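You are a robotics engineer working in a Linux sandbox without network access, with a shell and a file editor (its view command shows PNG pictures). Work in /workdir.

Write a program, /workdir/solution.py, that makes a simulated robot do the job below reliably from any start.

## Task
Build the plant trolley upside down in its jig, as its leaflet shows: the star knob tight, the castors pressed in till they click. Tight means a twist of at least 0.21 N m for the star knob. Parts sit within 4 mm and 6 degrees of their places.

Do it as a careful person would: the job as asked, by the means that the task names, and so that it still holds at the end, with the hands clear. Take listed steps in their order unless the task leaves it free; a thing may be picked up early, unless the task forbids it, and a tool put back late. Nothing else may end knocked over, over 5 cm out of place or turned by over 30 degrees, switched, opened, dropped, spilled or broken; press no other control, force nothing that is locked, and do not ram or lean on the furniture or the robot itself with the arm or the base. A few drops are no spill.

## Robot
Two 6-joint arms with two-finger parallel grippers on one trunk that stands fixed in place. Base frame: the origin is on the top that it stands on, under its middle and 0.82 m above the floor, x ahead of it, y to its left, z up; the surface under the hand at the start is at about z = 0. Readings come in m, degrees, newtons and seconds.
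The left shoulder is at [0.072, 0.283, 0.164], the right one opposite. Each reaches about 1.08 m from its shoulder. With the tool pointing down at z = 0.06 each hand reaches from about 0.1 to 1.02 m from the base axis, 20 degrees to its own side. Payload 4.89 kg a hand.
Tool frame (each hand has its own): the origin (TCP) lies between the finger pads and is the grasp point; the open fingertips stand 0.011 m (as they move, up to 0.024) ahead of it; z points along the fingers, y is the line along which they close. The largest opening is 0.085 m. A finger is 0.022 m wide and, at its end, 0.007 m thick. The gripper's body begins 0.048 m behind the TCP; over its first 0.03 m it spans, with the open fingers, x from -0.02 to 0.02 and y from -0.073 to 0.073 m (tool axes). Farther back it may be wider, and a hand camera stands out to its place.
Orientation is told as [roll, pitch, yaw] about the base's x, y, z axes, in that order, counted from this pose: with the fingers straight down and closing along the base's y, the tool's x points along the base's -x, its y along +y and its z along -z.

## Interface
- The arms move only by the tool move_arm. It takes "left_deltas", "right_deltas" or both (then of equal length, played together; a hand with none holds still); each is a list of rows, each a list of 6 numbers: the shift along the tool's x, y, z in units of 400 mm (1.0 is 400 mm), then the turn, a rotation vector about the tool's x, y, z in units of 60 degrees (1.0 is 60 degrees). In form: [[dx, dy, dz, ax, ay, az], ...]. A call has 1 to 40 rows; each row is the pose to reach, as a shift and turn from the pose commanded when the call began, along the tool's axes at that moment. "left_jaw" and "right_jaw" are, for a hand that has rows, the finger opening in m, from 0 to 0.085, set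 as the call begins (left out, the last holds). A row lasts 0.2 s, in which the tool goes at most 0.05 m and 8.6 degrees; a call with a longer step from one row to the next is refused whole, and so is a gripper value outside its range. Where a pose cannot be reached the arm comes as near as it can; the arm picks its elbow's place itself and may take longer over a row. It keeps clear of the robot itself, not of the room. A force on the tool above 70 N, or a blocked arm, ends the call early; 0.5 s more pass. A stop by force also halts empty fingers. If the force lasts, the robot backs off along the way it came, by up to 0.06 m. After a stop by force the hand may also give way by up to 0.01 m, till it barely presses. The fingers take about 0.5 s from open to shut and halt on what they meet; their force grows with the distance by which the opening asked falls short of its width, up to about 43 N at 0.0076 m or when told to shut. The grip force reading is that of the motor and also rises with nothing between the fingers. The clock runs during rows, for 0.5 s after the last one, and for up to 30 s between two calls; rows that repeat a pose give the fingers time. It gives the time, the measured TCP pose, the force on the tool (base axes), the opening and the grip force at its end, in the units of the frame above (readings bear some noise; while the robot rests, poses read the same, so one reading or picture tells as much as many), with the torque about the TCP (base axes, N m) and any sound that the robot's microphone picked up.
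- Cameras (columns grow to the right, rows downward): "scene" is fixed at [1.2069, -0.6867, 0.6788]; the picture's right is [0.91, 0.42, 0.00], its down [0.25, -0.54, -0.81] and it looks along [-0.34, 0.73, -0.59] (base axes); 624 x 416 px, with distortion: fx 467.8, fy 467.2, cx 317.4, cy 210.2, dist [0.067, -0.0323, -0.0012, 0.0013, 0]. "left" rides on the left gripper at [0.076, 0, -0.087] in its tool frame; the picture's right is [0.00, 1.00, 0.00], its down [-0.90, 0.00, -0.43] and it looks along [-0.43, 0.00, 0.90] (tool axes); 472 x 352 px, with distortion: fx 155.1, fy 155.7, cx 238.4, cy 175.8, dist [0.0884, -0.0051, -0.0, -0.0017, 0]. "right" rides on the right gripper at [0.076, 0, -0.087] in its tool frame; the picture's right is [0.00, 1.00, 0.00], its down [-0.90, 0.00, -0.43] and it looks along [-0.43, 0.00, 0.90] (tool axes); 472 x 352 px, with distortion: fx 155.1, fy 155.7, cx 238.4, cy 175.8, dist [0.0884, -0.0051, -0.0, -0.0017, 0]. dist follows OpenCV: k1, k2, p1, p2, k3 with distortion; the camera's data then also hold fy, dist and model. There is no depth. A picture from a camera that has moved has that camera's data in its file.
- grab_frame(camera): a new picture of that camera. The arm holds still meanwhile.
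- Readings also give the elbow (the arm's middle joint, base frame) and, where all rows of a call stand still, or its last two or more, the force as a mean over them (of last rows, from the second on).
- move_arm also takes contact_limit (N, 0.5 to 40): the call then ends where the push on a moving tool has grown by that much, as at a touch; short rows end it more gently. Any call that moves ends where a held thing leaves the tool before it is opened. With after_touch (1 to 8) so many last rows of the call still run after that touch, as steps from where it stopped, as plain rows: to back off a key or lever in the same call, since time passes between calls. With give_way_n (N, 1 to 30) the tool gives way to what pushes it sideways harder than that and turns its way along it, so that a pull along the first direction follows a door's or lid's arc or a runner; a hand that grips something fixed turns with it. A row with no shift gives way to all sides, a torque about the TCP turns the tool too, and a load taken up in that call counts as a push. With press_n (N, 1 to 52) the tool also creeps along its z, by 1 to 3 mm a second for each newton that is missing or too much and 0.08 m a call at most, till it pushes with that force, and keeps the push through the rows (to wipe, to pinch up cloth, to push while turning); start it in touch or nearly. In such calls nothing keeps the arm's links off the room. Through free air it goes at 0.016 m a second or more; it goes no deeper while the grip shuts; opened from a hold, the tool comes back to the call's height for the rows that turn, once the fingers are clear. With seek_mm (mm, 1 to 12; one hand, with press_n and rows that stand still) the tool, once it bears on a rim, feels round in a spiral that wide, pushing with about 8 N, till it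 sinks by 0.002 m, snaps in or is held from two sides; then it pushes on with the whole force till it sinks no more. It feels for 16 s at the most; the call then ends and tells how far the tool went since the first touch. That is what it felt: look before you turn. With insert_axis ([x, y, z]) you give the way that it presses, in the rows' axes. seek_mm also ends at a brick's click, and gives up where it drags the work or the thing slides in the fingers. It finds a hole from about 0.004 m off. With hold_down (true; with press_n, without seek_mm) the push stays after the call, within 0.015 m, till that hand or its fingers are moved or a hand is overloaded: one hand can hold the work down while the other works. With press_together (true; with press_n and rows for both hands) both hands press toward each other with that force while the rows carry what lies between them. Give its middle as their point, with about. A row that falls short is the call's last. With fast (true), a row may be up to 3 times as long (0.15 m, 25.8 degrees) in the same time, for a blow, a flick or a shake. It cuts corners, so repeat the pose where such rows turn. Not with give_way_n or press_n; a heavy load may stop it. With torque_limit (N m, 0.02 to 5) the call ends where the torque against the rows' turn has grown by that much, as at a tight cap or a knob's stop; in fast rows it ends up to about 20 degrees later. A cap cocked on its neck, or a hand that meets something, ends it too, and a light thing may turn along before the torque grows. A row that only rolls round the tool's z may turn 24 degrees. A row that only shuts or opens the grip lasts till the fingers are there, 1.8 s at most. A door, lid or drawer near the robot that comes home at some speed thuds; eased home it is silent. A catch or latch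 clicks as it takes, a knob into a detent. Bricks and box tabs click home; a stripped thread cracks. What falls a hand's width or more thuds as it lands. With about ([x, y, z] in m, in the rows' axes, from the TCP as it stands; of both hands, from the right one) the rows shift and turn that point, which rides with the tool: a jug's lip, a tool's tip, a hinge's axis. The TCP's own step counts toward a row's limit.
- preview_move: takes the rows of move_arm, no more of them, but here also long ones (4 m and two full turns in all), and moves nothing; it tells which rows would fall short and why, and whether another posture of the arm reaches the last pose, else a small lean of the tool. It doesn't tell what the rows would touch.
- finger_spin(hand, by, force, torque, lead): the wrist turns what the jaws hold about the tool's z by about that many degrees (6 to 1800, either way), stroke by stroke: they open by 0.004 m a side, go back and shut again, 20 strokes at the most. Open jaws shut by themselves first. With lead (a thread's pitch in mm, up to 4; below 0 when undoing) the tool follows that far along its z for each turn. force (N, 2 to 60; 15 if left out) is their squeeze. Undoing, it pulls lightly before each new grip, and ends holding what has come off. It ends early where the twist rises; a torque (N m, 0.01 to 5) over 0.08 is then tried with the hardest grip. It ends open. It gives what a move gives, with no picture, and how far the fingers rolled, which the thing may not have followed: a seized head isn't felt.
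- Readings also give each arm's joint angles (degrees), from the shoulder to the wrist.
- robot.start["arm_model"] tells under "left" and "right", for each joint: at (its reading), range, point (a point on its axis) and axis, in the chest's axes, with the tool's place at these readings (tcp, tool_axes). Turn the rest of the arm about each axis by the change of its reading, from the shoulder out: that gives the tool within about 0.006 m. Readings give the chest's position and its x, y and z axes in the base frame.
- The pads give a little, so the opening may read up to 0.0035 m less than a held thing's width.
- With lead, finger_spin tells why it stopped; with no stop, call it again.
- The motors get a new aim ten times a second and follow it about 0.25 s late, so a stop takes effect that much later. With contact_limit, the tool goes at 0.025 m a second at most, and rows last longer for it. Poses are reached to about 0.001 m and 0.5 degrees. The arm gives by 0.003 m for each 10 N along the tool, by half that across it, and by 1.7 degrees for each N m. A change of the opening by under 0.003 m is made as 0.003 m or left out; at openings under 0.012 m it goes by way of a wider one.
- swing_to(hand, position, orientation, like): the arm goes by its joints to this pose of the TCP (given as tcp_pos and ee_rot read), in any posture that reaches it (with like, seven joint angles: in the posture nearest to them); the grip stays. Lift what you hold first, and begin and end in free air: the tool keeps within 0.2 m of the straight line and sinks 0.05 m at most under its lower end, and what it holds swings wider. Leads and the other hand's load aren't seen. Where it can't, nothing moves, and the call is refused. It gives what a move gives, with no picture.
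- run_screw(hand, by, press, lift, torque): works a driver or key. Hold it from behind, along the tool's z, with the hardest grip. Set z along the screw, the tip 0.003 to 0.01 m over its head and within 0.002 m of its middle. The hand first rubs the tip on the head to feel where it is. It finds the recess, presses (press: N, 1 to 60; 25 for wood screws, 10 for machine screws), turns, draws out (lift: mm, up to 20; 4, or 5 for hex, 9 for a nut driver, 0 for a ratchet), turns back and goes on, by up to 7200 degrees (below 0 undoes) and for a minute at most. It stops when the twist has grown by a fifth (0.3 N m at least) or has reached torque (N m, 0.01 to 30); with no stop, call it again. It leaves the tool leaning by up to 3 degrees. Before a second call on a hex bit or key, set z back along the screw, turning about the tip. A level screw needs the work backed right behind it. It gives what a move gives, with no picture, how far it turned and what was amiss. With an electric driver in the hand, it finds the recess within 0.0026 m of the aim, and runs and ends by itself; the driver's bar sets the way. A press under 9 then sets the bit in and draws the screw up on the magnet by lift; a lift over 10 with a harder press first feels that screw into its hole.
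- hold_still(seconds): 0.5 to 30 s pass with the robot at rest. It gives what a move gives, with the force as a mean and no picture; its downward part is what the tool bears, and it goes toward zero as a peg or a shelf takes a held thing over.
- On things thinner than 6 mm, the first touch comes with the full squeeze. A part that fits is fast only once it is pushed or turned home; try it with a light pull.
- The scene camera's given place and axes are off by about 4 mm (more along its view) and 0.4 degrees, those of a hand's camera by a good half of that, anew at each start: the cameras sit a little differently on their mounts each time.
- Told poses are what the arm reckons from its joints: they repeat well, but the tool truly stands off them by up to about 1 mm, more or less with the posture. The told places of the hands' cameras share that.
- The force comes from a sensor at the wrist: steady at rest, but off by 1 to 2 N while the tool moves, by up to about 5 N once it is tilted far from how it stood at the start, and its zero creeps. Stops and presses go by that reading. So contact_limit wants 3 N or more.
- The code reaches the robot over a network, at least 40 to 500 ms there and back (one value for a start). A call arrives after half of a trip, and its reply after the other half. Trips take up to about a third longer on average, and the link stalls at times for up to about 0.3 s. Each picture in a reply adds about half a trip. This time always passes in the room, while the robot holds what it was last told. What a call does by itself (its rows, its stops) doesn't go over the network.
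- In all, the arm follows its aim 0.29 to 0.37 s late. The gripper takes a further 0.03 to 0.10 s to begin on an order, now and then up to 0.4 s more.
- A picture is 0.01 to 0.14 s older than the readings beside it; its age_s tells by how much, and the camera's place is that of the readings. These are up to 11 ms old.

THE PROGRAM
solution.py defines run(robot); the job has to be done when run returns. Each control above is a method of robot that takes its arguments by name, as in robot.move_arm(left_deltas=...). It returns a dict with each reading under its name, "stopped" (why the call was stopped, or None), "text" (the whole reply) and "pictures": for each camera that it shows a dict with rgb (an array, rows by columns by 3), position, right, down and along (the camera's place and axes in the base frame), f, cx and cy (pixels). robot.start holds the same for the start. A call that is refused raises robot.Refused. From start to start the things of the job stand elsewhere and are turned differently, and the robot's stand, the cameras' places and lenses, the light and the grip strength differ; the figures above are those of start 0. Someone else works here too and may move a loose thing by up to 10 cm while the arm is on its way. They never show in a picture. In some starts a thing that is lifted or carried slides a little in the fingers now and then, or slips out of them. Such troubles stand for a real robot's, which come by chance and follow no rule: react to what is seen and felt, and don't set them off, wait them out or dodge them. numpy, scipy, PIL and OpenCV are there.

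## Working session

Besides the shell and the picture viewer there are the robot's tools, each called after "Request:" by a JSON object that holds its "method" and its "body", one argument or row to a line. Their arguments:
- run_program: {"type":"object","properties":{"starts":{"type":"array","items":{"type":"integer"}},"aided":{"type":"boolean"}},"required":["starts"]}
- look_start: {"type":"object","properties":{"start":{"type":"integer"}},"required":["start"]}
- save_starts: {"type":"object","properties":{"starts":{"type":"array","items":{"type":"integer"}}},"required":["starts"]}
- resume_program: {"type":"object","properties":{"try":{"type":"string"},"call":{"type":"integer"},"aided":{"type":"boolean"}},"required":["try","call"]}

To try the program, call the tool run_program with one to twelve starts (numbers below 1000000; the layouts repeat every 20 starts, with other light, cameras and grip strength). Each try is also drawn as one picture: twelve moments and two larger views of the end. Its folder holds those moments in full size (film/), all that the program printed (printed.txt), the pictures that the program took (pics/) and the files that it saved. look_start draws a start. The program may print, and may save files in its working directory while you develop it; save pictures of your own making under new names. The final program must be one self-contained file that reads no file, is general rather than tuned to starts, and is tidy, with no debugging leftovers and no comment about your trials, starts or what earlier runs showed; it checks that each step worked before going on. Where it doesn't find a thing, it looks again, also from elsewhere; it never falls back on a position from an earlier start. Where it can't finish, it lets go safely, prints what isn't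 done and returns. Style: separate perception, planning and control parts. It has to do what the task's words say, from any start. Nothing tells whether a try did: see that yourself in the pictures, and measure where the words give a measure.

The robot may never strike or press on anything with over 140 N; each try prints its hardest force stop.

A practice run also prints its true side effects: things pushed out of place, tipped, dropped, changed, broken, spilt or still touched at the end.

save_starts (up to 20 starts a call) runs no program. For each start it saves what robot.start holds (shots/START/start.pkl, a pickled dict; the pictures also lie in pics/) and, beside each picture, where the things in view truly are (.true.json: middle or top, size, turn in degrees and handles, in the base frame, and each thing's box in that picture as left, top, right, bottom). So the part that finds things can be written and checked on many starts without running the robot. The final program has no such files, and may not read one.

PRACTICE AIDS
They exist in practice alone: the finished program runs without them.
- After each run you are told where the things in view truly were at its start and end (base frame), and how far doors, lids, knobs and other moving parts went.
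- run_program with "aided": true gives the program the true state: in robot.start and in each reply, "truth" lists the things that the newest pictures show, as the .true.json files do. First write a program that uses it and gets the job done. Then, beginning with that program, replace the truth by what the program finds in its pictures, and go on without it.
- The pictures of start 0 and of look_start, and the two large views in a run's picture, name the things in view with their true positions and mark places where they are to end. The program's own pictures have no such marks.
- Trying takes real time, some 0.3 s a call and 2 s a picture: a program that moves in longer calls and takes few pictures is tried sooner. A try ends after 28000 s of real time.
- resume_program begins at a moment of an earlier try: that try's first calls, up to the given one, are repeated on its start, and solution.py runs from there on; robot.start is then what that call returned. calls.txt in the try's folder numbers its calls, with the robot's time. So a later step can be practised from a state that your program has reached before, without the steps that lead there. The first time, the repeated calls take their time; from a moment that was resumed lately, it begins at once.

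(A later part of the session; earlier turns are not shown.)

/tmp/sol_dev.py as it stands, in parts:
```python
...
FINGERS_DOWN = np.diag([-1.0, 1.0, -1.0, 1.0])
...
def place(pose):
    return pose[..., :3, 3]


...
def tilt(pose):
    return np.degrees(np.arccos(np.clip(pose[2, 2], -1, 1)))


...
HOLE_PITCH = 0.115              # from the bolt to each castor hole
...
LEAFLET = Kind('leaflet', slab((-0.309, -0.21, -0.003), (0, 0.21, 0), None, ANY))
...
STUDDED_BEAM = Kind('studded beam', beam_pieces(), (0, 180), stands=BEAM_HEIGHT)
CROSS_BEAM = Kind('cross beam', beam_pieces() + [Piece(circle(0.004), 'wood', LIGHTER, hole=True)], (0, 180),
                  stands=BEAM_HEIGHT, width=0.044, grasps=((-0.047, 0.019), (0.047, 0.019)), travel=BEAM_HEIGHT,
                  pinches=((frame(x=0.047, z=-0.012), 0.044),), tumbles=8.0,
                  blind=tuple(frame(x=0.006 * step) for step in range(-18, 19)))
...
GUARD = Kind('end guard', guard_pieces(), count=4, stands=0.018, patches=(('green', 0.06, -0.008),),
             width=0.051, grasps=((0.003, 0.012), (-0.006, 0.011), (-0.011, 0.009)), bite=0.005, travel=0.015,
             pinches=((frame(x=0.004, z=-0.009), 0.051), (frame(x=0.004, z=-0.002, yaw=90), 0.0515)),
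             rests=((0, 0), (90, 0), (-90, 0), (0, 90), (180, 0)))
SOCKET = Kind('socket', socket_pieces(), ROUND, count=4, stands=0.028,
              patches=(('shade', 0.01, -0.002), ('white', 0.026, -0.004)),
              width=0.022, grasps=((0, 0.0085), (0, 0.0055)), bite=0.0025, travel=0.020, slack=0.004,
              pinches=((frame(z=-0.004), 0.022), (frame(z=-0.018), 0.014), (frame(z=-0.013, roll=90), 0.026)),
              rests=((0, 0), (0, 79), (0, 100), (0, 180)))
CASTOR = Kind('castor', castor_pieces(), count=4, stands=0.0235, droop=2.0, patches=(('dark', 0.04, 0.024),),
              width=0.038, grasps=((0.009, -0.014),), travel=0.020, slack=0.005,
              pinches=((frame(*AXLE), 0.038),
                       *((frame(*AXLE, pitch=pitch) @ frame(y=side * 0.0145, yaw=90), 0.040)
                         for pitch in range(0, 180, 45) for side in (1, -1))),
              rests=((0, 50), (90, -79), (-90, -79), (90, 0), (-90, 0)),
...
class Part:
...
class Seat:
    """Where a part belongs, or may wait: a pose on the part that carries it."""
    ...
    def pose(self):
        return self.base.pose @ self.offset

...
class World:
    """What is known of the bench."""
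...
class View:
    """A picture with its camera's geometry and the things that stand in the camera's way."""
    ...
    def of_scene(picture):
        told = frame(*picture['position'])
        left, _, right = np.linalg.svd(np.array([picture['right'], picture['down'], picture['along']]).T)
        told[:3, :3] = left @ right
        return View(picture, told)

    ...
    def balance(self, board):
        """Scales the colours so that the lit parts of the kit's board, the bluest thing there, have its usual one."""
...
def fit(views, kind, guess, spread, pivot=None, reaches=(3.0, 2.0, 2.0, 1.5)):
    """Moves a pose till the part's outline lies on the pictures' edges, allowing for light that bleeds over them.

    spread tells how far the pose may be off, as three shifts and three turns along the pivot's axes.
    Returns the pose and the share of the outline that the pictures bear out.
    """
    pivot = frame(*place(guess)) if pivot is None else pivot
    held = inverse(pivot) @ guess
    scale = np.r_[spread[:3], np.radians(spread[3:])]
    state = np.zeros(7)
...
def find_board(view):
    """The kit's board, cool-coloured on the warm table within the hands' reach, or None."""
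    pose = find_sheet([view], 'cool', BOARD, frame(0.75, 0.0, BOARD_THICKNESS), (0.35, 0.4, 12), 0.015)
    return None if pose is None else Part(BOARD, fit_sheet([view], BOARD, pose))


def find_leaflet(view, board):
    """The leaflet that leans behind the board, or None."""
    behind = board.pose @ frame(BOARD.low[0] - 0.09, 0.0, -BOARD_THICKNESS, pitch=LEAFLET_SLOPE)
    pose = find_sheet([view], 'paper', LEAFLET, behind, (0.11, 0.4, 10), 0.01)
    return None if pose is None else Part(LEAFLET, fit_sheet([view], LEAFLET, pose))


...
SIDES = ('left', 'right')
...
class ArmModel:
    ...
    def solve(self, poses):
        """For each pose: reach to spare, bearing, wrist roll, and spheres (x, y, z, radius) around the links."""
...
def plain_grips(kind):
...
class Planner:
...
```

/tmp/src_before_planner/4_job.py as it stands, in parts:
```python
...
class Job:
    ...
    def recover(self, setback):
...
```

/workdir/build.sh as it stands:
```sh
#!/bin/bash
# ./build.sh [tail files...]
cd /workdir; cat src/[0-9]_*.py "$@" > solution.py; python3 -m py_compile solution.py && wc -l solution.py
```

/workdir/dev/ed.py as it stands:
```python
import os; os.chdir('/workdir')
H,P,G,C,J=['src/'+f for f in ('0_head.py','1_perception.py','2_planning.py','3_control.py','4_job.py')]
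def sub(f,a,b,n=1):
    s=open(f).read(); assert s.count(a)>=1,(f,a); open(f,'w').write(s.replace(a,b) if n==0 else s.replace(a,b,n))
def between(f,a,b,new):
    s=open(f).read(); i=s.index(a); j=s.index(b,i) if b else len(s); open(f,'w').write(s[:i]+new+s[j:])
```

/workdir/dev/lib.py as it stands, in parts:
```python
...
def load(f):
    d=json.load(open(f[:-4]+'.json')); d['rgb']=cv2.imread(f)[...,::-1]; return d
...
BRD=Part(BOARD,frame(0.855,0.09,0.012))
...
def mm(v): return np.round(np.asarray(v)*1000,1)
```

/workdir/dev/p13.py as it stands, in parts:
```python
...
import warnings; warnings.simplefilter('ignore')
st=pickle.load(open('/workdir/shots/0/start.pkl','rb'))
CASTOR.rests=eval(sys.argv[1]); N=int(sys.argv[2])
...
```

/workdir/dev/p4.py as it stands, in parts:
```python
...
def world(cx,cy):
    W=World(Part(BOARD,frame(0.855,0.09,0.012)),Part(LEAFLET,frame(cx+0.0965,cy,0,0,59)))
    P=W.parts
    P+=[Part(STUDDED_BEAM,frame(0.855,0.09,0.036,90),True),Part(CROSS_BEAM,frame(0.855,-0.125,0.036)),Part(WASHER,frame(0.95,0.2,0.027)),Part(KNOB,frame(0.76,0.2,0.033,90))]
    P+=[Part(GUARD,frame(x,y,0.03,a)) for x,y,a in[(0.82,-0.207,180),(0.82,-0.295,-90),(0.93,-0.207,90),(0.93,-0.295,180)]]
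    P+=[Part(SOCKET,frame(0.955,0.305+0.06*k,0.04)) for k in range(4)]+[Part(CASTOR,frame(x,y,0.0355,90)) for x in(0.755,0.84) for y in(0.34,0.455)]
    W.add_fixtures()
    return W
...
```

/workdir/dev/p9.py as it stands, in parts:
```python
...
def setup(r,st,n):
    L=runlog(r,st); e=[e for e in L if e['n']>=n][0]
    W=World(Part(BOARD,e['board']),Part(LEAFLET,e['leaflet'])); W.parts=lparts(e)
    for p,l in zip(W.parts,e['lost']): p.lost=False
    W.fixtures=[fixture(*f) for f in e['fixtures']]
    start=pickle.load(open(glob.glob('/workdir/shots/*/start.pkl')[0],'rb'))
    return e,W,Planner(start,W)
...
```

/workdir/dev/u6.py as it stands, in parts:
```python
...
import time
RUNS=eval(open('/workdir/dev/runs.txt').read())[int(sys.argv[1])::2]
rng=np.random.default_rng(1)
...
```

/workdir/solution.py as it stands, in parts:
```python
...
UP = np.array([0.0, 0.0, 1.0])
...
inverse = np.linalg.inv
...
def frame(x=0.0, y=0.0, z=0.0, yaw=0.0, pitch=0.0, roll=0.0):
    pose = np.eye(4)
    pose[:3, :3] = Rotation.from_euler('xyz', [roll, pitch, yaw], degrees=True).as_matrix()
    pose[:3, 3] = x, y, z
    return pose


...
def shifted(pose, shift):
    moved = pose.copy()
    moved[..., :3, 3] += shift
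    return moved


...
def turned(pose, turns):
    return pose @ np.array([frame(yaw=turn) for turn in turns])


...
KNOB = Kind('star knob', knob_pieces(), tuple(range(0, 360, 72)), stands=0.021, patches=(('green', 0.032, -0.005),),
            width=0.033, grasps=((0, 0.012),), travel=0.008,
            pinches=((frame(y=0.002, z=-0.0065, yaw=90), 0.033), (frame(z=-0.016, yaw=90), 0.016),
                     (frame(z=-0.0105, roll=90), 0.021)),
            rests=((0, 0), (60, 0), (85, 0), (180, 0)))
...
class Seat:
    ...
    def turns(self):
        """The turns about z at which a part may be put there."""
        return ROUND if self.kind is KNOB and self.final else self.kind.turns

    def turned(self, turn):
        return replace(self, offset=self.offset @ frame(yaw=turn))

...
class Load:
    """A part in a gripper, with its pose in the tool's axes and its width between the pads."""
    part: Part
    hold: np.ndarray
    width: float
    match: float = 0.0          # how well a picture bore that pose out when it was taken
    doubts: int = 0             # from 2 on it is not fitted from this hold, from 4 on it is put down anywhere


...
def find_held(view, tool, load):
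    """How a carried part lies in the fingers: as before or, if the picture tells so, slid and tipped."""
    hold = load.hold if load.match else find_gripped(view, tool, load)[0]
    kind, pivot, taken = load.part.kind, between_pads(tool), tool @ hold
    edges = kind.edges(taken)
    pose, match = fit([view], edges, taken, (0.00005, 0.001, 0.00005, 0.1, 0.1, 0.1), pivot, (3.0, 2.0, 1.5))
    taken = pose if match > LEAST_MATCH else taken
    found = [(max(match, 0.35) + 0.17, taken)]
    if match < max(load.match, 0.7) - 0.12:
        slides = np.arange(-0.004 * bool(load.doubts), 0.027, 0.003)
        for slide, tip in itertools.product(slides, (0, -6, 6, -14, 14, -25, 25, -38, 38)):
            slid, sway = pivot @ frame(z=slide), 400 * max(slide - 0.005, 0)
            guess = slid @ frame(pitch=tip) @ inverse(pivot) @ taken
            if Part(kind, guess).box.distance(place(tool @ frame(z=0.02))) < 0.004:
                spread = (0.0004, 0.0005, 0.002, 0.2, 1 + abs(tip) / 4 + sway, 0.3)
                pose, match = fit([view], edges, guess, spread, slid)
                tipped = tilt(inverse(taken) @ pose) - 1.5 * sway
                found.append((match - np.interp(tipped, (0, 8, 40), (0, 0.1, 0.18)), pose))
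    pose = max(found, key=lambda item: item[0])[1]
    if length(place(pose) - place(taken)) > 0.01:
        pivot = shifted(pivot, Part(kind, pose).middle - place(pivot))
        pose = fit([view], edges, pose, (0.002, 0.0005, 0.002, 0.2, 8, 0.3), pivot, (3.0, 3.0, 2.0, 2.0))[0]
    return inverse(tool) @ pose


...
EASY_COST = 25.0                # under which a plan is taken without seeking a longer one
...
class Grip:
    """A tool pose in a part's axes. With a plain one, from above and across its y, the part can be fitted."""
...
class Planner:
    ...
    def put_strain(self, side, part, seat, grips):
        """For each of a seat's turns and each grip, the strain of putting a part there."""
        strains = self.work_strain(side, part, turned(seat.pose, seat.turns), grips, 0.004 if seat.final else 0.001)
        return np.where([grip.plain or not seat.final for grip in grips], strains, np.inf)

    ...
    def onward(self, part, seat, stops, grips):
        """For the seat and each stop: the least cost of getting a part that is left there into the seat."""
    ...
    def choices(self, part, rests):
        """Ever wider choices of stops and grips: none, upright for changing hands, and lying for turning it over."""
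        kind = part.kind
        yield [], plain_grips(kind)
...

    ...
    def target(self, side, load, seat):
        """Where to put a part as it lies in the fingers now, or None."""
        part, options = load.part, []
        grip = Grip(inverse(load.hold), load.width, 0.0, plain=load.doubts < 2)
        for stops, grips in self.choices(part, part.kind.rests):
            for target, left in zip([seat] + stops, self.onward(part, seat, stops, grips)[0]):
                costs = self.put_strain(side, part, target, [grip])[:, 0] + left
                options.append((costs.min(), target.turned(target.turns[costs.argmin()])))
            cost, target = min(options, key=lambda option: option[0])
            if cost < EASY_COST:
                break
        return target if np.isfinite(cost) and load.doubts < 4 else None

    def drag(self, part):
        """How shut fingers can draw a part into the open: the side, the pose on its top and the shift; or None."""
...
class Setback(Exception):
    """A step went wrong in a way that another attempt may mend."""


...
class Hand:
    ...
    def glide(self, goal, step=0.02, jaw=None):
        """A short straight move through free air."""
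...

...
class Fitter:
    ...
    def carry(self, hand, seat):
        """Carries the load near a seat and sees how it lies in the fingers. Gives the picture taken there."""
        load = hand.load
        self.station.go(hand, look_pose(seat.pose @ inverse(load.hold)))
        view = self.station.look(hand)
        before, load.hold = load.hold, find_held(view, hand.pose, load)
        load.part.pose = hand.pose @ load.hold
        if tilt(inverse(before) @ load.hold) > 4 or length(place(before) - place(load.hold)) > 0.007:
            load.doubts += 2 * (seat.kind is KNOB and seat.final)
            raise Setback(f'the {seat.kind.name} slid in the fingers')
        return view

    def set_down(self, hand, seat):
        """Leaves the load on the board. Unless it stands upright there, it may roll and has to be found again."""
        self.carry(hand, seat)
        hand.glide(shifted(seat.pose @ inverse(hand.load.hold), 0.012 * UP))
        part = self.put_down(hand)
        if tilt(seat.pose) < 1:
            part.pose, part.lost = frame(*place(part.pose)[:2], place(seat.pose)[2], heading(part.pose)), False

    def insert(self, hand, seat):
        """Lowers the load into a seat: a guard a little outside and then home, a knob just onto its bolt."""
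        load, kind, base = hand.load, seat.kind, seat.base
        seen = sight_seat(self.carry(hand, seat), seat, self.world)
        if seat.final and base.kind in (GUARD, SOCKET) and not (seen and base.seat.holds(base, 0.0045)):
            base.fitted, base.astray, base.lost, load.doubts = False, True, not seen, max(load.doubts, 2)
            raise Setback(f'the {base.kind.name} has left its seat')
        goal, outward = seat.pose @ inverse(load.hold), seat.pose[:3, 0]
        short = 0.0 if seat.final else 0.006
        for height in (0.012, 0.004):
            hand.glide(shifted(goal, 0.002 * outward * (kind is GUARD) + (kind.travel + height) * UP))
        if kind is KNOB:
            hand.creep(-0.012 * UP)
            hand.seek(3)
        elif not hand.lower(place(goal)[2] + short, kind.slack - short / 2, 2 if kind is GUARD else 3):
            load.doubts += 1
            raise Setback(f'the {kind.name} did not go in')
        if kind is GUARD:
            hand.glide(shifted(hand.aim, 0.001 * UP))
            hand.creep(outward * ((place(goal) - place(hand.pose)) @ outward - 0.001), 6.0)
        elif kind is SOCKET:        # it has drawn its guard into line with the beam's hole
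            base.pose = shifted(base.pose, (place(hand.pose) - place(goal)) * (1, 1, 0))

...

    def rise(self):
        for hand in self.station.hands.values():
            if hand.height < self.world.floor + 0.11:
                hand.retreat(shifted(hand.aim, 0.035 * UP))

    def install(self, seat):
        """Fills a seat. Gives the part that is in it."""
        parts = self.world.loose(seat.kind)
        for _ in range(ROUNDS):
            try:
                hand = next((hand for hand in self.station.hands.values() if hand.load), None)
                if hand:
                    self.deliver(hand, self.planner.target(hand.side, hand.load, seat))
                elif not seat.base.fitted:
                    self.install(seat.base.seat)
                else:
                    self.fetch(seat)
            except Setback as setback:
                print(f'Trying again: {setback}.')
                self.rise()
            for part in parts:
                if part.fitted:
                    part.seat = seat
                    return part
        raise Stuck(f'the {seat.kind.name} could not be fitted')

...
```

```bash
cd /workdir; cat > /tmp/e2.py <<'E'
import sys; sys.path.insert(0,'/workdir/dev')
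from ed import *
sub(P,'''            slid, sway = pivot @ frame(z=slide), 400 * max(slide - 0.005, 0)
''','''            slid, sway = pivot @ frame(z=slide), 400 * max(slide - 0.005, 0)      # the farther out, the looser
''')
sub(P,"spread = (0.0004, 0.0005, 0.002, 0.2, 1 + abs(tip) / 4 + sway, 0.3)","spread = (0.0004 * (1 + sway), 0.0005, 0.002, 0.2, 1 + abs(tip) / 4 + sway, 0.3)")
sub(C,'''    """A step went wrong in a way that another attempt may mend."""
''','''    """A step went wrong in a way that another attempt may mend. It may cast doubt on how a load is held."""

    def __init__(self, what, doubts=1):
        super().__init__(what)
        self.doubts = doubts
''')
sub(H,"    doubts: int = 0             # from 2 on it is not fitted from this hold, from 4 on it is put down anywhere\n",
      "    doubts: int = 0             # grow with each mishap, till it has to be put down and taken anew\n")
sub(G,'''        part, options = load.part, []
        grip = Grip(inverse(load.hold), load.width, 0.0, plain=load.doubts < 2)
        for stops, grips in self.choices(part, part.kind.rests):
            for target, left in zip([seat] + stops, self.onward(part, seat, stops, grips)[0]):
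                costs = self.put_strain(side, part, target, [grip])[:, 0] + left
                options.append((costs.min(), target.turned(target.turns[costs.argmin()])))
            cost, target = min(options, key=lambda option: option[0])
            if cost < EASY_COST:
                break
        return target if np.isfinite(cost) and load.doubts < 4 else None
''','''        part, options = load.part, []
        grip = Grip(inverse(load.hold), load.width, 0.0, plain=True)
        for stops, grips in self.choices(part, part.kind.rests):
            for target, left in zip([seat] + stops, self.onward(part, seat, stops, grips)[0]):
                too_many = 2 if target.final else 6 if target.base is self.world.board else 4
                costs = self.put_strain(side, part, target, [grip])[:, 0] + (left if load.doubts < too_many else np.inf)
                options.append((costs.min(), target.turned(target.turns[costs.argmin()])))
            cost, target = min(options, key=lambda option: option[0])
            if cost < EASY_COST:
                break
        return target if np.isfinite(cost) else None
''')
sub(G,'''"""Where to put a part as it lies in the fingers now, or None."""''','''"""Where to put a part as it lies in the fingers now, or None. The more doubts, the easier a place it needs."""''')
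sub(J,'''            load.doubts += 2 * (seat.kind is KNOB and seat.final)
            raise Setback(f'the {seat.kind.name} slid in the fingers')
''','''            raise Setback(f'the {seat.kind.name} slid in the fingers', doubts=2 * (seat.kind is KNOB and seat.final))
''')
sub(J,'''            base.fitted, base.astray, base.lost, load.doubts = False, True, not seen, max(load.doubts, 2)
            raise Setback(f'the {base.kind.name} has left its seat')
''','''            base.fitted, base.astray, base.lost = False, True, not seen
            raise Setback(f'the {base.kind.name} has left its seat', doubts=2)
''')
sub(J,'''            load.doubts += 1
            raise Setback(f'the {kind.name} did not go in')
''','''            raise Setback(f'the {kind.name} did not go in')
''')
sub(J,'''    def rise(self):
        for hand in self.station.hands.values():
''','''    def recover(self, setback):
        """Takes note of a mishap and brings low hands up."""
        print(f'Trying again: {setback}.')
        for hand in self.station.hands.values():
            if hand.load:
                hand.load.doubts += setback.doubts
''')
sub(J,'''                print(f'Trying again: {setback}.')
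                self.rise()
''','''                self.recover(setback)
''')
sub(J,"hand.glide(shifted(seat.pose @ inverse(hand.load.hold), 0.012 * UP))","hand.glide(shifted(seat.pose @ inverse(hand.load.hold), (seat.kind.travel + 0.012) * UP))")
E
python3 /tmp/e2.py; ./build.sh; python3 dev/unused.py; awk 'length>120' solution.py; diff -r /tmp/src_v3 src; sed -n 380,420p runs/045_start2033/calls.txt | cut -c1-200
```

```text
2032 solution.py
once: ['__post_init__']
diff -r /tmp/src_v3/0_head.py src/0_head.py
408a409,414
>     def squared(self, pose):
>         """The pose of a part in this seat, told with the one of its like turns that is nearest to the seat's."""
>         if self.kind.turns is ROUND:
>             return frame(*place(pose), heading(self.pose))
>         return max(turned(pose, self.kind.turns), key=lambda like: like[:3, 0] @ self.pose[:3, 0])
> 
426c432
<     doubts: int = 0             # from 2 on it is not fitted from this hold, from 4 on it is put down anywhere
---
>     doubts: int = 0             # grow with each mishap, till it has to be put down and taken anew
diff -r /tmp/src_v3/1_perception.py src/1_perception.py
535c535
<             slid, sway = pivot @ frame(z=slide), 400 * max(slide - 0.005, 0)
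---
>             slid, sway = pivot @ frame(z=slide), 400 * max(slide - 0.005, 0)      # the farther out, the looser
538c538
<                 spread = (0.0004, 0.0005, 0.002, 0.2, 1 + abs(tip) / 4 + sway, 0.3)
---
>                 spread = (0.0004 * (1 + sway), 0.0005, 0.002, 0.2, 1 + abs(tip) / 4 + sway, 0.3)
diff -r /tmp/src_v3/2_planning.py src/2_planning.py
282c282
<         """Where to put a part as it lies in the fingers now, or None."""
---
>         """Where to put a part as it lies in the fingers now, or None. The more doubts, the easier a place it needs."""
284c284
<         grip = Grip(inverse(load.hold), load.width, 0.0, plain=load.doubts < 2)
---
>         grip = Grip(inverse(load.hold), load.width, 0.0, plain=True)
287c287,288
<                 costs = self.put_strain(side, part, target, [grip])[:, 0] + left
---
>                 too_many = 2 if target.final else 6 if target.base is self.world.board else 4
>                 costs = self.put_strain(side, part, target, [grip])[:, 0] + (left if load.doubts < too_many else np.inf)
292c293
<         return target if np.isfinite(cost) and load.doubts < 4 else None
---
>         return target if np.isfinite(cost) else None
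diff -r /tmp/src_v3/3_control.py src/3_control.py
11c11,15
<     """A step went wrong in a way that another attempt may mend."""
---
>     """A step went wrong in a way that another attempt may mend. It may cast doubt on how a load is held."""
> 
>     def __init__(self, what, doubts=1):
>         super().__init__(what)
>         self.doubts = doubts
diff -r /tmp/src_v3/4_job.py src/4_job.py
189,190c189
<             load.doubts += 2 * (seat.kind is KNOB and seat.final)
<             raise Setback(f'the {seat.kind.name} slid in the fingers')
---
>             raise Setback(f'the {seat.kind.name} slid in the fingers', doubts=2 * (seat.kind is KNOB and seat.final))
196c195
<         hand.glide(shifted(seat.pose @ inverse(hand.load.hold), 0.012 * UP))
---
>         hand.glide(shifted(seat.pose @ inverse(hand.load.hold), (seat.kind.travel + 0.012) * UP))
206,207c205,206
<             base.fitted, base.astray, base.lost, load.doubts = False, True, not seen, max(load.doubts, 2)
<             raise Setback(f'the {base.kind.name} has left its seat')
---
>             base.fitted, base.astray, base.lost = False, True, not seen
>             raise Setback(f'the {base.kind.name} has left its seat', doubts=2)
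216d214
<             load.doubts += 1
287c285,287
<     def rise(self):
---
>     def recover(self, setback):
>         """Takes note of a mishap and brings low hands up."""
>         print(f'Trying again: {setback}.')
288a289,290
>             if hand.load:
>                 hand.load.doubts += setback.doubts
305,306c307
<                 print(f'Trying again: {setback}.')
<                 self.rise()
---
>                 self.recover(setback)
309c310
<                     part.seat = seat
---
>                     part.seat, part.pose = seat, seat.squared(part.pose)
328,329d328
<     if cross.pose[:3, 0] @ studded.pose[:3, 1] < 0:
<         cross.pose = cross.pose @ frame(yaw=180)
380 959.2 s move_arm
381 960.5 s move_arm
382 961.6 s move_arm
383 963.0 s move_arm
384 963.2 s grab_frame
385 966.5 s move_arm
386 967.7 s move_arm
387 969.0 s move_arm
388 970.1 s move_arm
389 971.5 s move_arm
390 971.8 s grab_frame
391 974.9 s move_arm
392 976.1 s move_arm
393 977.4 s move_arm
394 978.5 s move_arm
395 979.9 s move_arm
396 980.2 s grab_frame
397 983.6 s move_arm
398 984.7 s move_arm
399 986.0 s move_arm
400 987.1 s move_arm
401 988.5 s move_arm
402 988.7 s grab_frame
403 992.0 s move_arm
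404 993.1 s move_arm
405 994.4 s move_arm
406 995.5 s move_arm
407 996.9 s move_arm
408 997.1 s grab_frame
409 1000.4 s move_arm
410 1001.5 s move_arm
411 1002.8 s move_arm
412 1004.0 s move_arm
413 1005.3 s move_arm
414 1005.5 s grab_frame
415 1008.8 s move_arm
416 1009.9 s move_arm
417 1011.2 s move_arm
418 1012.4 s move_arm
419 1013.8 s move_arm
420 1014.0 s grab_frame
```

```bash
cd /workdir; cat > dev/blind_tail.py <<'E'


# dev only: the first castor's hold is taken to be 17 mm higher than it is, and no picture mends that
_find_held, _blind = find_held, {}
def find_held(view, tool, load):
    if load.part.kind is CASTOR and not _blind:
        _blind['load'] = load
        load.hold = inverse(tool) @ shifted(tool @ load.hold, 0.017 * UP)
        _blind['hold'] = load.hold
        raise Setback('(test) hold corrupted', doubts=0)
    if _blind.get('load') is load:
        print('blind look, doubts', load.doubts, 'tool', place(tool).round(3))
        return _blind['hold']
    return _find_held(view, tool, load)
E
./build.sh dev/blind_tail.py
```

```text
2046 solution.py
```

Request:
{"method": "run_program", "body": {
  "starts": [2033]
}}

```text
start 2033: the program ran to its end; ended at 2393 s after 719 calls; force stops 0; side effects: none; picture: runs/048_start2033/film.png
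truly, at the start (base frame, m): cross beam middle [0.855, -0.125, 0.024], turned 180.0 degrees; wide washer middle [0.95, 0.2, 0.026], turned 90.0 degrees; end guard middle [0.926, -0.295, 0.021], turned 180.0 degrees; castor socket middle [0.955, 0.305, 0.027], turned 90.0 degrees; end guard middle [0.93, -0.204, 0.021], turned 90.0 degrees; castor socket middle [0.955, 0.365, 0.027], turned 90.0 degrees; end guard middle [0.82, -0.299, 0.021], turned -90.0 degrees; castor socket middle [0.955, 0.425, 0.027], turned 90.0 degrees; end guard middle [0.816, -0.207, 0.021], turned 180.0 degrees; castor socket middle [0.955, 0.485, 0.027], turned 90.0 degrees; star knob middle [0.76, 0.2, 0.023], turned 90.0 degrees; twin castor middle [0.755, 0.354, 0.049], turned 90.0 degrees; twin castor middle [0.755, 0.469, 0.049], turned 90.0 degrees; twin castor middle [0.84, 0.354, 0.049], turned 90.0 degrees; twin castor middle [0.84, 0.469, 0.049], turned 90.0 degrees; glue bottle middle [0.5, -0.465, 0.088], turned -100.0 degrees
truly, at the end (base frame, m): cross beam middle [0.864, 0.089, 0.024], turned -179.0 degrees; wide washer middle [0.864, 0.09, 0.037], turned 73.0 degrees; end guard middle [0.865, -0.031, 0.03], turned -90.0 degrees; castor socket middle [0.751, 0.236, 0.025], turned 12.0 degrees; end guard middle [0.745, 0.088, 0.03], turned -179.0 degrees; castor socket middle [0.865, -0.027, 0.032], turned 74.0 degrees; end guard middle [0.864, 0.209, 0.03], turned 91.0 degrees; castor socket middle [0.864, 0.205, 0.032], turned 70.0 degrees; end guard middle [0.983, 0.091, 0.03], turned 1.0 degrees; castor socket middle [0.749, 0.087, 0.032], turned 147.0 degrees; star knob middle [0.865, 0.089, 0.049], turned 6.0 degrees; twin castor middle [0.763, 0.352,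 0.049], turned 90.0 degrees; twin castor middle [0.729, 0.136, 0.031], turned -5.0 degrees; twin castor middle [0.847, 0.353, 0.049], turned 90.0 degrees; twin castor middle [0.846, 0.468, 0.049], turned 90.0 degrees; shelf pin middle [0.667, -0.415, 0.005], turned 31.0 degrees
truly, parts that move: island left top drawer slides from 0 (shut) to 351 (open) mm: 0 at the start, 0 to 0 on the way, 0 at the end; island right top drawer slides from 0 (shut) to 351 (open) mm: 0 at the start, 0 to 0 on the way, 0 at the end
Trying again: the fingers missed the star knob.
Trying again: (test) hold corrupted.
blind look, doubts 0 tool [0.886 0.09  0.116]
Trying again: the left hand fell short.
blind look, doubts 1 tool [0.888 0.091 0.116]
Trying again: the left hand fell short.
blind look, doubts 2 tool [0.814 0.132 0.117]
Trying again: the left hand fell short.
blind look, doubts 3 tool [0.813 0.133 0.116]
Trying again: the left hand fell short.
Trying again: the socket has left its seat.
Trying again: the castor did not go in.
Trying again: the castor did not go in.
Trying again: the end guard has left its seat.
Giving up: the end guard could not be fitted.
Not done: 1 x end guard, 1 x socket, 4 x castor.
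```

```bash
cd /workdir; ./build.sh; cat runs/048_start2033/printed.txt; awk 'NR>300' runs/048_start2033/calls.txt | awk '{printf "%s:%s:%s ", $1,$2,substr($4,1,4)}' | fold -w 200; ls runs/048_start2033/pics | grep png | tail -90 | tr '\n' ' '
```

```text
2032 solution.py
Trying again: the fingers missed the star knob.
Trying again: (test) hold corrupted.
blind look, doubts 0 tool [0.886 0.09  0.116]
Trying again: the left hand fell short.
blind look, doubts 1 tool [0.888 0.091 0.116]
Trying again: the left hand fell short.
blind look, doubts 2 tool [0.814 0.132 0.117]
Trying again: the left hand fell short.
blind look, doubts 3 tool [0.813 0.133 0.116]
Trying again: the left hand fell short.
Trying again: the socket has left its seat.
Trying again: the castor did not go in.
Trying again: the castor did not go in.
Trying again: the end guard has left its seat.
Giving up: the end guard could not be fitted.
Not done: 1 x end guard, 1 x socket, 4 x castor.
301:781.1:move 302:782.9:move 303:784.4:move 304:784.6:grab 305:786.4:move 306:791.4:move 307:796.4:move 308:798.1:move 309:798.4:grab 310:799.7:move 311:799.9:grab 312:801.8:move 313:803.3:move 314:8
04.4:move 315:805.8:move 316:806.1:grab 317:808.0:move 318:809.1:move 319:810.4:move 320:811.5:move 321:816.1:move 322:816.3:grab 323:818.2:move 324:819.4:move 325:820.7:move 326:821.8:move 327:825.0:
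move 328:825.3:grab 329:827.2:move 330:828.4:move 331:829.7:move 332:830.8:move 333:849.6:move 334:851.2:move 335:852.7:move 336:857.7:move 337:860.6:move 338:860.8:grab 339:865.9:move 340:867.4:move 
341:867.6:grab 342:873.9:move 343:876.0:move 344:876.2:grab 345:880.1:move 346:880.3:grab 347:884.2:move 348:884.5:grab 349:918.9:move 350:919.1:grab 351:920.9:move 352:924.7:move 353:926.4:move 354:9
27.9:move 355:928.3:grab 356:930.1:move 357:935.0:move 358:936.5:move 359:936.7:grab 360:938.5:move 361:941.5:move 362:943.1:move 363:944.6:move 364:949.5:move 365:953.2:move 366:953.5:grab 367:957.4:
move 368:957.6:grab 369:961.6:move 370:961.8:grab 371:996.9:move 372:998.6:move 373:998.9:grab 374:1000.9:move 375:1004.9:move 376:1006.4:move 377:1007.9:move 378:1008.1:grab 379:1009.9:move 380:1012.
8:move 381:1013.1:grab 382:1014.8:move 383:1017.8:move 384:1019.4:move 385:1020.9:move 386:1025.3:move 387:1029.1:move 388:1029.3:grab 389:1033.2:move 390:1033.4:grab 391:1037.3:move 392:1037.5:grab 3
93:1051.9:move 394:1057.8:move 395:1058.0:grab 396:1060.2:move 397:1064.1:move 398:1065.8:move 399:1067.3:move 400:1067.6:grab 401:1069.3:move 402:1074.4:move 403:1075.5:move 404:1075.8:grab 405:1083.
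1:move 406:1084.5:move 407:1084.8:grab 408:1088.5:move 409:1089.7:move 410:1091.3:move 411:1099.6:move 412:1100.9:move 413:1118.5:move 414:1119.6:move 415:1121.0:move 416:1135.1:move 417:1136.3:move 4
18:1137.6:move 419:1138.7:move 420:1140.6:move 421:1140.9:grab 422:1144.7:move 423:1145.8:move 424:1147.4:move 425:1152.7:move 426:1154.1:move 427:1163.0:move 428:1164.1:move 429:1165.6:move 430:1183.
1:move 431:1184.3:move 432:1185.7:move 433:1186.8:move 434:1206.3:move 435:1207.8:move 436:1209.3:move 437:1214.3:move 438:1217.8:move 439:1218.1:grab 440:1222.0:move 441:1222.2:grab 442:1226.1:move 4
43:1226.3:grab 444:1243.8:move 445:1247.3:move 446:1247.5:grab 447:1249.4:move 448:1251.8:move 449:1253.5:move 450:1254.8:move 451:1255.0:grab 452:1256.5:move 453:1258.0:move 454:1258.3:grab 455:1259.
8:move 456:1269.2:move 457:1269.5:grab 458:1271.3:move 459:1274.6:move 460:1276.1:move 461:1277.2:move 462:1299.0:move 463:1301.9:move 464:1304.4:move 465:1306.0:move 466:1308.0:move 467:1308.2:grab 4
68:1312.3:move 469:1312.5:grab 470:1316.6:move 471:1316.8:grab 472:1345.4:move 473:1347.3:move 474:1350.2:move 475:1352.9:move 476:1354.5:move 477:1356.4:move 478:1356.7:grab 479:1360.8:move 480:1361.
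0:grab 481:1365.1:move 482:1365.3:grab 483:1393.2:move 484:1394.9:move 485:1397.7:move 486:1400.2:move 487:1401.8:move 488:1403.8:move 489:1404.1:grab 490:1408.5:move 491:1408.8:grab 492:1412.8:move 4
93:1413.1:grab 494:1438.9:move 495:1440.9:move 496:1443.8:move 497:1446.3:move 498:1447.8:move 499:1449.7:move 500:1450.0:grab 501:1454.3:move 502:1454.6:grab 503:1458.6:move 504:1458.9:grab 505:1484.
8:move 506:1486.7:move 507:1489.4:move 508:1491.9:move 509:1493.3:move 510:1495.2:move 511:1495.5:grab 512:1499.5:move 513:1499.8:grab 514:1503.9:move 515:1504.1:grab 516:1533.1:move 517:1535.0:move 5
18:1537.9:move 519:1540.4:move 520:1541.8:move 521:1543.7:move 522:1544.0:grab 523:1548.0:move 524:1548.3:grab 525:1552.3:move 526:1552.6:grab 527:1583.5:move 528:1585.2:move 529:1588.1:move 530:1590.
7:move 531:1592.2:move 532:1594.1:move 533:1594.4:grab 534:1598.4:move 535:1598.6:grab 536:1602.7:move 537:1602.9:grab 538:1631.8:move 539:1633.7:move 540:1636.6:move 541:1639.1:move 542:1640.5:move 5
43:1642.4:move 544:1642.7:grab 545:1646.7:move 546:1647.0:grab 547:1651.2:move 548:1651.4:grab 549:1678.7:move 550:1680.6:move 551:1683.5:move 552:1686.0:move 553:1687.6:move 554:1689.5:move 555:1689.
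7:grab 556:1693.8:move 557:1694.0:grab 558:1698.2:move 559:1698.4:grab 560:1726.9:move 561:1728.7:move 562:1731.6:move 563:1734.2:move 564:1735.7:move 565:1737.7:move 566:1737.9:grab 567:1742.0:move 5
68:1742.2:grab 569:1746.3:move 570:1746.5:grab 571:1773.9:move 572:1775.8:move 573:1778.7:move 574:1781.2:move 575:1782.8:move 576:1784.7:move 577:1784.9:grab 578:1789.0:move 579:1789.3:grab 580:1793.
3:move 581:1793.6:grab 582:1821.4:move 583:1823.5:move 584:1826.4:move 585:1828.9:move 586:1830.2:move 587:1832.2:move 588:1832.4:grab 589:1836.5:move 590:1836.7:grab 591:1840.8:move 592:1841.1:grab 5
93:1868.9:move 594:1870.7:move 595:1873.5:move 596:1876.1:move 597:1877.4:move 598:1879.4:move 599:1879.6:grab 600:1883.7:move 601:1884.0:grab 602:1888.0:move 603:1888.3:grab 604:1916.8:move 605:1918.
5:move 606:1921.4:move 607:1923.9:move 608:1925.5:move 609:1927.4:move 610:1927.6:grab 611:1931.7:move 612:1931.9:grab 613:1936.0:move 614:1936.2:grab 615:1964.4:move 616:1966.3:move 617:1969.1:move 6
18:1971.7:move 619:1973.2:move 620:1975.2:move 621:1975.4:grab 622:1979.5:move 623:1979.7:grab 624:1983.8:move 625:1984.1:grab 626:2010.8:move 627:2012.5:move 628:2015.5:move 629:2018.0:move 630:2019.
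5:move 631:2021.5:move 632:2021.7:grab 633:2025.7:move 634:2026.0:grab 635:2030.0:move 636:2030.3:grab 637:2057.3:move 638:2059.2:move 639:2062.2:move 640:2064.7:move 641:2066.0:move 642:2067.9:move 6
43:2068.2:grab 644:2072.2:move 645:2072.5:grab 646:2076.5:move 647:2076.8:grab 648:2102.8:move 649:2104.5:move 650:2107.4:move 651:2109.9:move 652:2111.5:move 653:2113.4:move 654:2113.7:grab 655:2117.
7:move 656:2117.9:grab 657:2122.1:move 658:2122.4:grab 659:2149.7:move 660:2151.8:move 661:2154.7:move 662:2157.2:move 663:2158.5:move 664:2160.5:move 665:2160.7:grab 666:2164.8:move 667:2165.0:grab 6
68:2169.1:move 669:2169.3:grab 670:2196.3:move 671:2198.2:move 672:2201.2:move 673:2203.7:move 674:2205.2:move 675:2207.2:move 676:2207.4:grab 677:2211.5:move 678:2211.7:grab 679:2215.8:move 680:2216.
0:grab 681:2242.9:move 682:2244.7:move 683:2247.5:move 684:2250.1:move 685:2251.4:move 686:2253.4:move 687:2253.7:grab 688:2257.8:move 689:2258.0:grab 690:2262.1:move 691:2262.3:grab 692:2288.8:move 6
93:2290.8:move 694:2293.8:move 695:2296.3:move 696:2297.8:move 697:2299.8:move 698:2300.0:grab 699:2304.1:move 700:2304.3:grab 701:2308.4:move 702:2308.6:grab 703:2335.3:move 704:2337.2:move 705:2340.
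0:move 706:2342.6:move 707:2344.1:move 708:2346.1:move 709:2346.3:grab 710:2350.3:move 711:2350.6:grab 712:2354.6:move 713:2354.8:grab 714:2381.2:move 715:2383.0:move 716:2385.8:move 717:2388.3:move 7
18:2389.6:move 719:2393.2:move 406_left.png 408_left.png 410_left.png 414_left.png 419_left.png 422_left.png 429_right.png 431_right.png 433_right.png 437_left.png 442_left.png 446_left.png 449_left.png 464_left.png 483_left.png 485_left.png 487_left.png 491_left.png 496_left.png 499_left.png 502_left.png 512_left.png 514_left.png 517_left.png 524_left.png 526_left.png 528_left.png 536_left.png 538_left.png 540_left.png 547_left.png 549_left.png 551_left.png 559_left.png 561_left.png 563_left.png 570_left.png 572_left.png 574_left.png 582_left.png 584_left.png 586_left.png 593_left.png 595_left.png 597_left.png 605_left.png 607_left.png 609_left.png 616_left.png 618_left.png 620_left.png 628_left.png 630_left.png 632_left.png 639_left.png 641_left.png 643_left.png 651_left.png 653_left.png 655_left.png 662_left.png 664_left.png 666_left.png 674_left.png 676_left.png 678_left.png 685_left.png 687_left.png 689_left.png 696_left.png 698_left.png 701_left.png 708_left.png 710_left.png 712_left.png 719_left.png 721_left.png 723_left.png 731_left.png 733_left.png 735_left.png 742_left.png 744_left.png 746_left.png 753_left.png 755_left.png 757_left.png 765_left.png 767_left.png 769_left.png 
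```

View /workdir/runs/048_start2033/film.png

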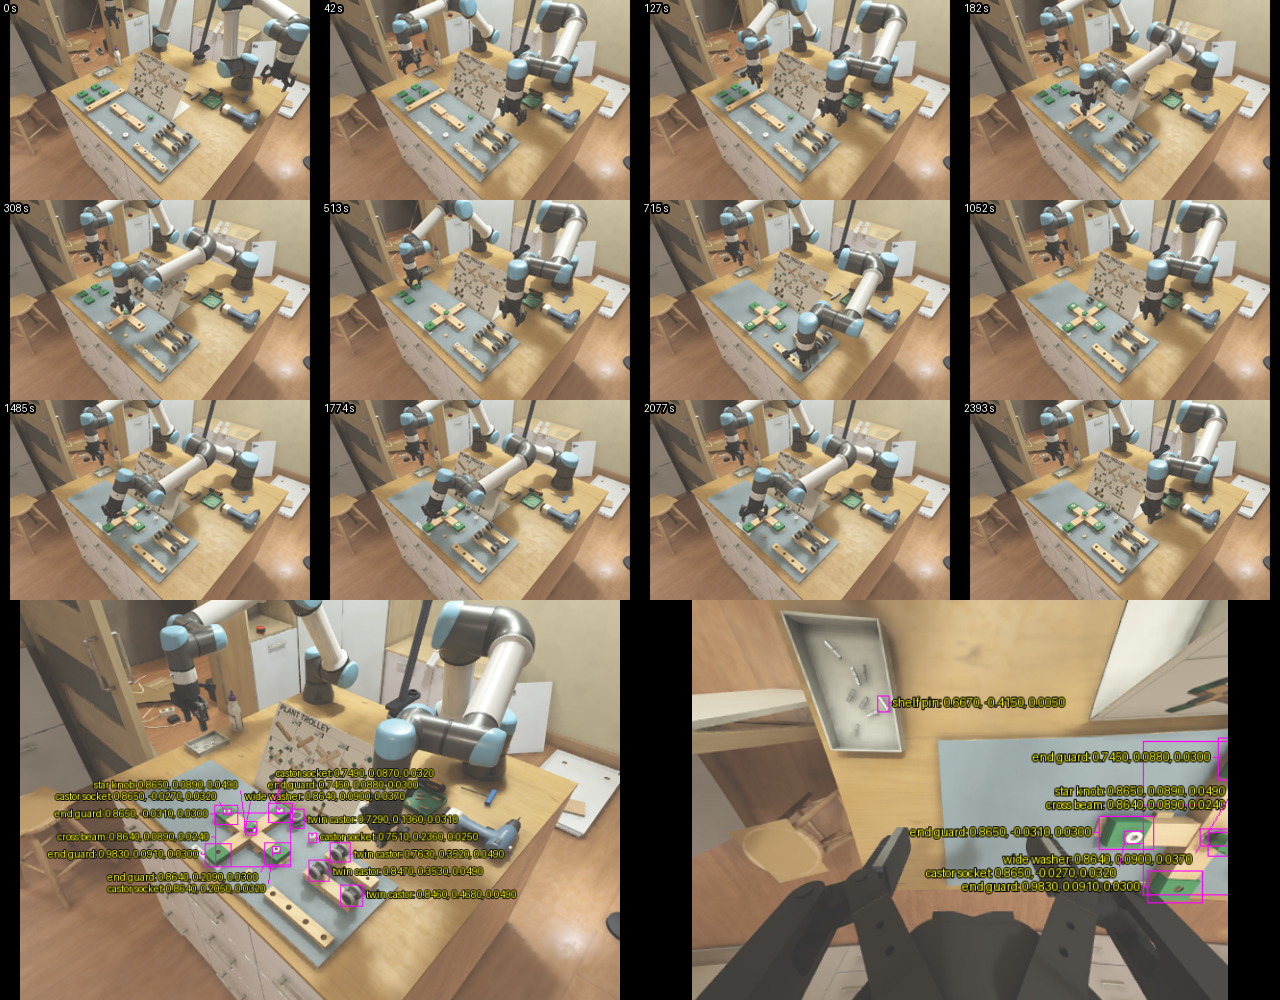

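```bash
cd /workdir/dev; ls; ls ../shots | tr '\n' ' '; cat > reach25.py <<'E'
from lib import *
out=[]
for d in sorted(glob.glob('/workdir/shots/*/start.pkl')):
    st=pickle.load(open(d,'rb'))
    v=View.of_scene(st['pictures']['scene']); b=find_board(v); v.balance(b); lf=find_leaflet(v,b)
    W=World(BRD,Part(LEAFLET,shifted(lf.pose,place(BRD.pose)-place(b.pose)))); pl=Planner(st,W)
    T=[t for t in json.load(open(d.replace('start.pkl','pics/000_scene.true.json'))) ] if False else None
    sb=Part(STUDDED_BEAM,frame(0.855,0.09,0.036,90),True); cb=Part(CROSS_BEAM,frame(0.855,0.09,0.036,0),True); W.parts+=[sb,cb]
    row=[]
    for k,off in ((GUARD,frame(x=HOLE_PITCH,z=0.003)),(SOCKET,frame(x=HOLE_PITCH,z=0.009)),(CASTOR,frame(x=HOLE_PITCH,z=0.009,yaw=180))):
        seat=Seat(k,cb,off); G=plain_grips(k); part=Part(k,frame(0,0,1))
        for side in SIDES:
            s=pl.put_strain(side,part,seat,G); i,j=np.unravel_index(s.argmin(),s.shape)
            tool=seat.turned(seat.turns[i]).pose@G[j].pose
            r=[pl.arms[side].solve(np.array([p]))[0][0] for p in (tool,shifted(tool,(k.travel+0.012)*UP),shifted(tool,(k.travel+0.025)*UP))]
            row.append('%s %.0f/%.0f° %s'%(side[0],s.min(),tilt(tool@FINGERS_DOWN),mm(r)) if np.isfinite(s.min()) else side[0]+' --')
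    print(d.split('/')[-2],' | '.join(row))
E
OMP_NUM_THREADS=1 timeout 500 python3 reach25.py | head -24
```

```text
arm2.py
base.py
blind_tail.py
c0.npy
c1.py
c2.py
e1.py
e2.py
e3.py
e4.py
e5.py
e6.py
e7.py
e8.py
ed.py
final_v1.py
final_v2.py
final_v3.py
geo.py
h33.py
held.py
held2.py
held3.py
kin.py
lb.py
lb2.py
lb3.py
lean.py
lean2.py
lf.py
lf2.py
lib.py
mont.py
p1.py
p10.py
p11.py
p12.py
p13.py
p2.py
p3.py
p4.py
p5.py
p6.py
p7.py
p8.py
p9.py
plain.py
q1.py
q10.py
q11.py
q12.py
q13.py
q2.py
q3.py
q4.py
q5.py
q6.py
q7.py
q8.py
q9.py
r1.py
r2.py
r3.py
r4.py
r5.py
r6.py
r7.py
r8.py
reg.py
runs.txt
s1.py
s10.py
s11.py
s12.py
s13.py
s14.py
s15.py
s16.py
s17.py
s2.py
s3.py
s4.py
s5.py
s6.py
s7.py
s8.py
s9.py
sg.py
show.py
sv.py
t1.py
t2.py
t3.py
t4.py
t5.py
tail.py
tail_drop.py
tail_dropc.py
tail_inj.py
tail_survey.py
tb.py
tf.py
u1.py
u2.py
u3.py
u4.py
u5.py
u6.py
u7.py
u8.py
unused.py
var.py
var2.py
var3.py
0 1 10 11 12 13 14 15 16 17 18 19 2 3 4 5 500 501 502 503 504 505 506 507 508 509 510 511 512 513 514 515 516 517 518 519 521 522 523 524 525 526 527 528 529 530 531 532 533 534 535 536 537 538 539 540 541 542 543 544 545 546 547 548 549 550 551 552 553 554 555 556 557 558 6 7 8 9 0 l 7/25° [53.6 50.7 48.9] | r -- | l 3/30° [53.3 49.7 47.8] | r -- | l 3/23° [41.9 36.9 34.4] | r --
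1 l 8/25° [53.5 50.5 48.8] | r -- | l 5/27° [51.8 47.9 46. ] | r -- | l 3/23° [41.8 36.7 34.3] | r --
10 l 5/27° [59.7 57.  55.4] | r -- | l 2/23° [29.8 25.3 23.2] | r -- | l 3/25° [49.3 44.5 42.2] | r --
11 l 7/25° [53.5 50.6 48.9] | r -- | l 2/25° [36.6 32.3 30.2] | r -- | l 3/23° [41.8 36.8 34.4] | r --
12 l 4/25° [53.5 50.6 48.8] | r -- | l 2/23° [29.6 25.1 22.9] | r -- | l 3/23° [41.8 36.8 34.4] | r --
13 l 10/23° [46.6 43.5 41.7] | r -- | l 3/30° [35.8 31.8 29.9] | r -- | l 3/23° [41.8 36.7 34.3] | r --
14 l 4/23° [46.5 43.3 41.5] | r -- | l 2/23° [29.4 25.  22.8] | r -- | l 2/23° [41.6 36.6 34.2] | r --
15 l 8/23° [46.7 43.5 41.7] | r -- | l 5/33° [62.5 59.3 57.6] | r -- | l 3/23° [41.8 36.8 34.4] | r --
16 l 6/27° [59.5 56.8 55.2] | r -- | l 5/33° [72.2 69.2 67.6] | r -- | l 3/27° [56.2 51.7 49.4] | r --
17 l 7/25° [53.4 50.5 48.7] | r -- | l 3/27° [43.2 39.2 37.2] | r -- | l 3/23° [41.7 36.7 34.3] | r --
18 l 6/30° [68.4 66.  64.6] | r -- | l 3/27° [43.4 39.4 37.4] | r -- | l 3/25° [49.2 44.4 42.1] | r --
19 l 8/25° [53.6 50.7 49. ] | r -- | l 5/30° [62.4 59.  57.2] | r -- | l 3/23° [41.9 36.9 34.5] | r --
2 l 6/23° [46.6 43.5 41.7] | r -- | l 2/25° [36.5 32.3 30.2] | r -- | l 3/23° [41.8 36.8 34.4] | r --
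3 l 9/23° [46.6 43.5 41.7] | r -- | l 3/33° [43.9 40.3 38.5] | r -- | l 3/23° [41.8 36.8 34.4] | r --
4 l 8/25° [53.6 50.7 48.9] | r -- | l 4/33° [62.6 59.4 57.7] | r -- | l 3/23° [41.9 36.9 34.5] | r --
5 l 10/23° [46.6 43.5 41.7] | r -- | l 6/27° [51.7 47.9 46. ] | r -- | l 3/23° [41.8 36.7 34.3] | r --
500 l 8/25° [53.7 50.8 49.1] | r -- | l 3/27° [43.6 39.6 37.6] | r -- | l 3/23° [42.1 37.  34.6] | r --
501 l 8/23° [46.9 43.8 42. ] | r -- | l 5/27° [52.1 48.2 46.3] | r -- | l 3/23° [42.1 37.  34.6] | r --
502 l 6/23° [46.8 43.7 41.8] | r -- | l 2/25° [36.7 32.4 30.3] | r -- | l 3/23° [41.9 36.9 34.5] | r --
503 l 7/25° [53.6 50.7 48.9] | r -- | l 3/33° [62.6 59.4 57.7] | r -- | l 3/23° [41.9 36.9 34.5] | r --
504 l 8/23° [47.  43.9 42.1] | r -- | l 5/30° [53.6 49.9 48.1] | r -- | l 3/23° [42.2 37.2 34.8] | r --
505 l 8/25° [53.7 50.8 49. ] | r -- | l 5/33° [62.7 59.5 57.8] | r -- | l 3/23° [42.  37.  34.6] | r --
506 l 8/23° [46.8 43.7 41.9] | r -- | l 3/30° [53.3 49.7 47.9] | r -- | l 3/23° [42.  37.  34.6] | r --
507 l 6/30° [68.3 66.  64.5] | r -- | l 3/30° [35.8 31.8 29.8] | r -- | l 3/25° [49.1 44.3 42. ] | r --Exception ignored on flushing sys.stdout:
BrokenPipeError: [Errno 32] Broken pipe
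```

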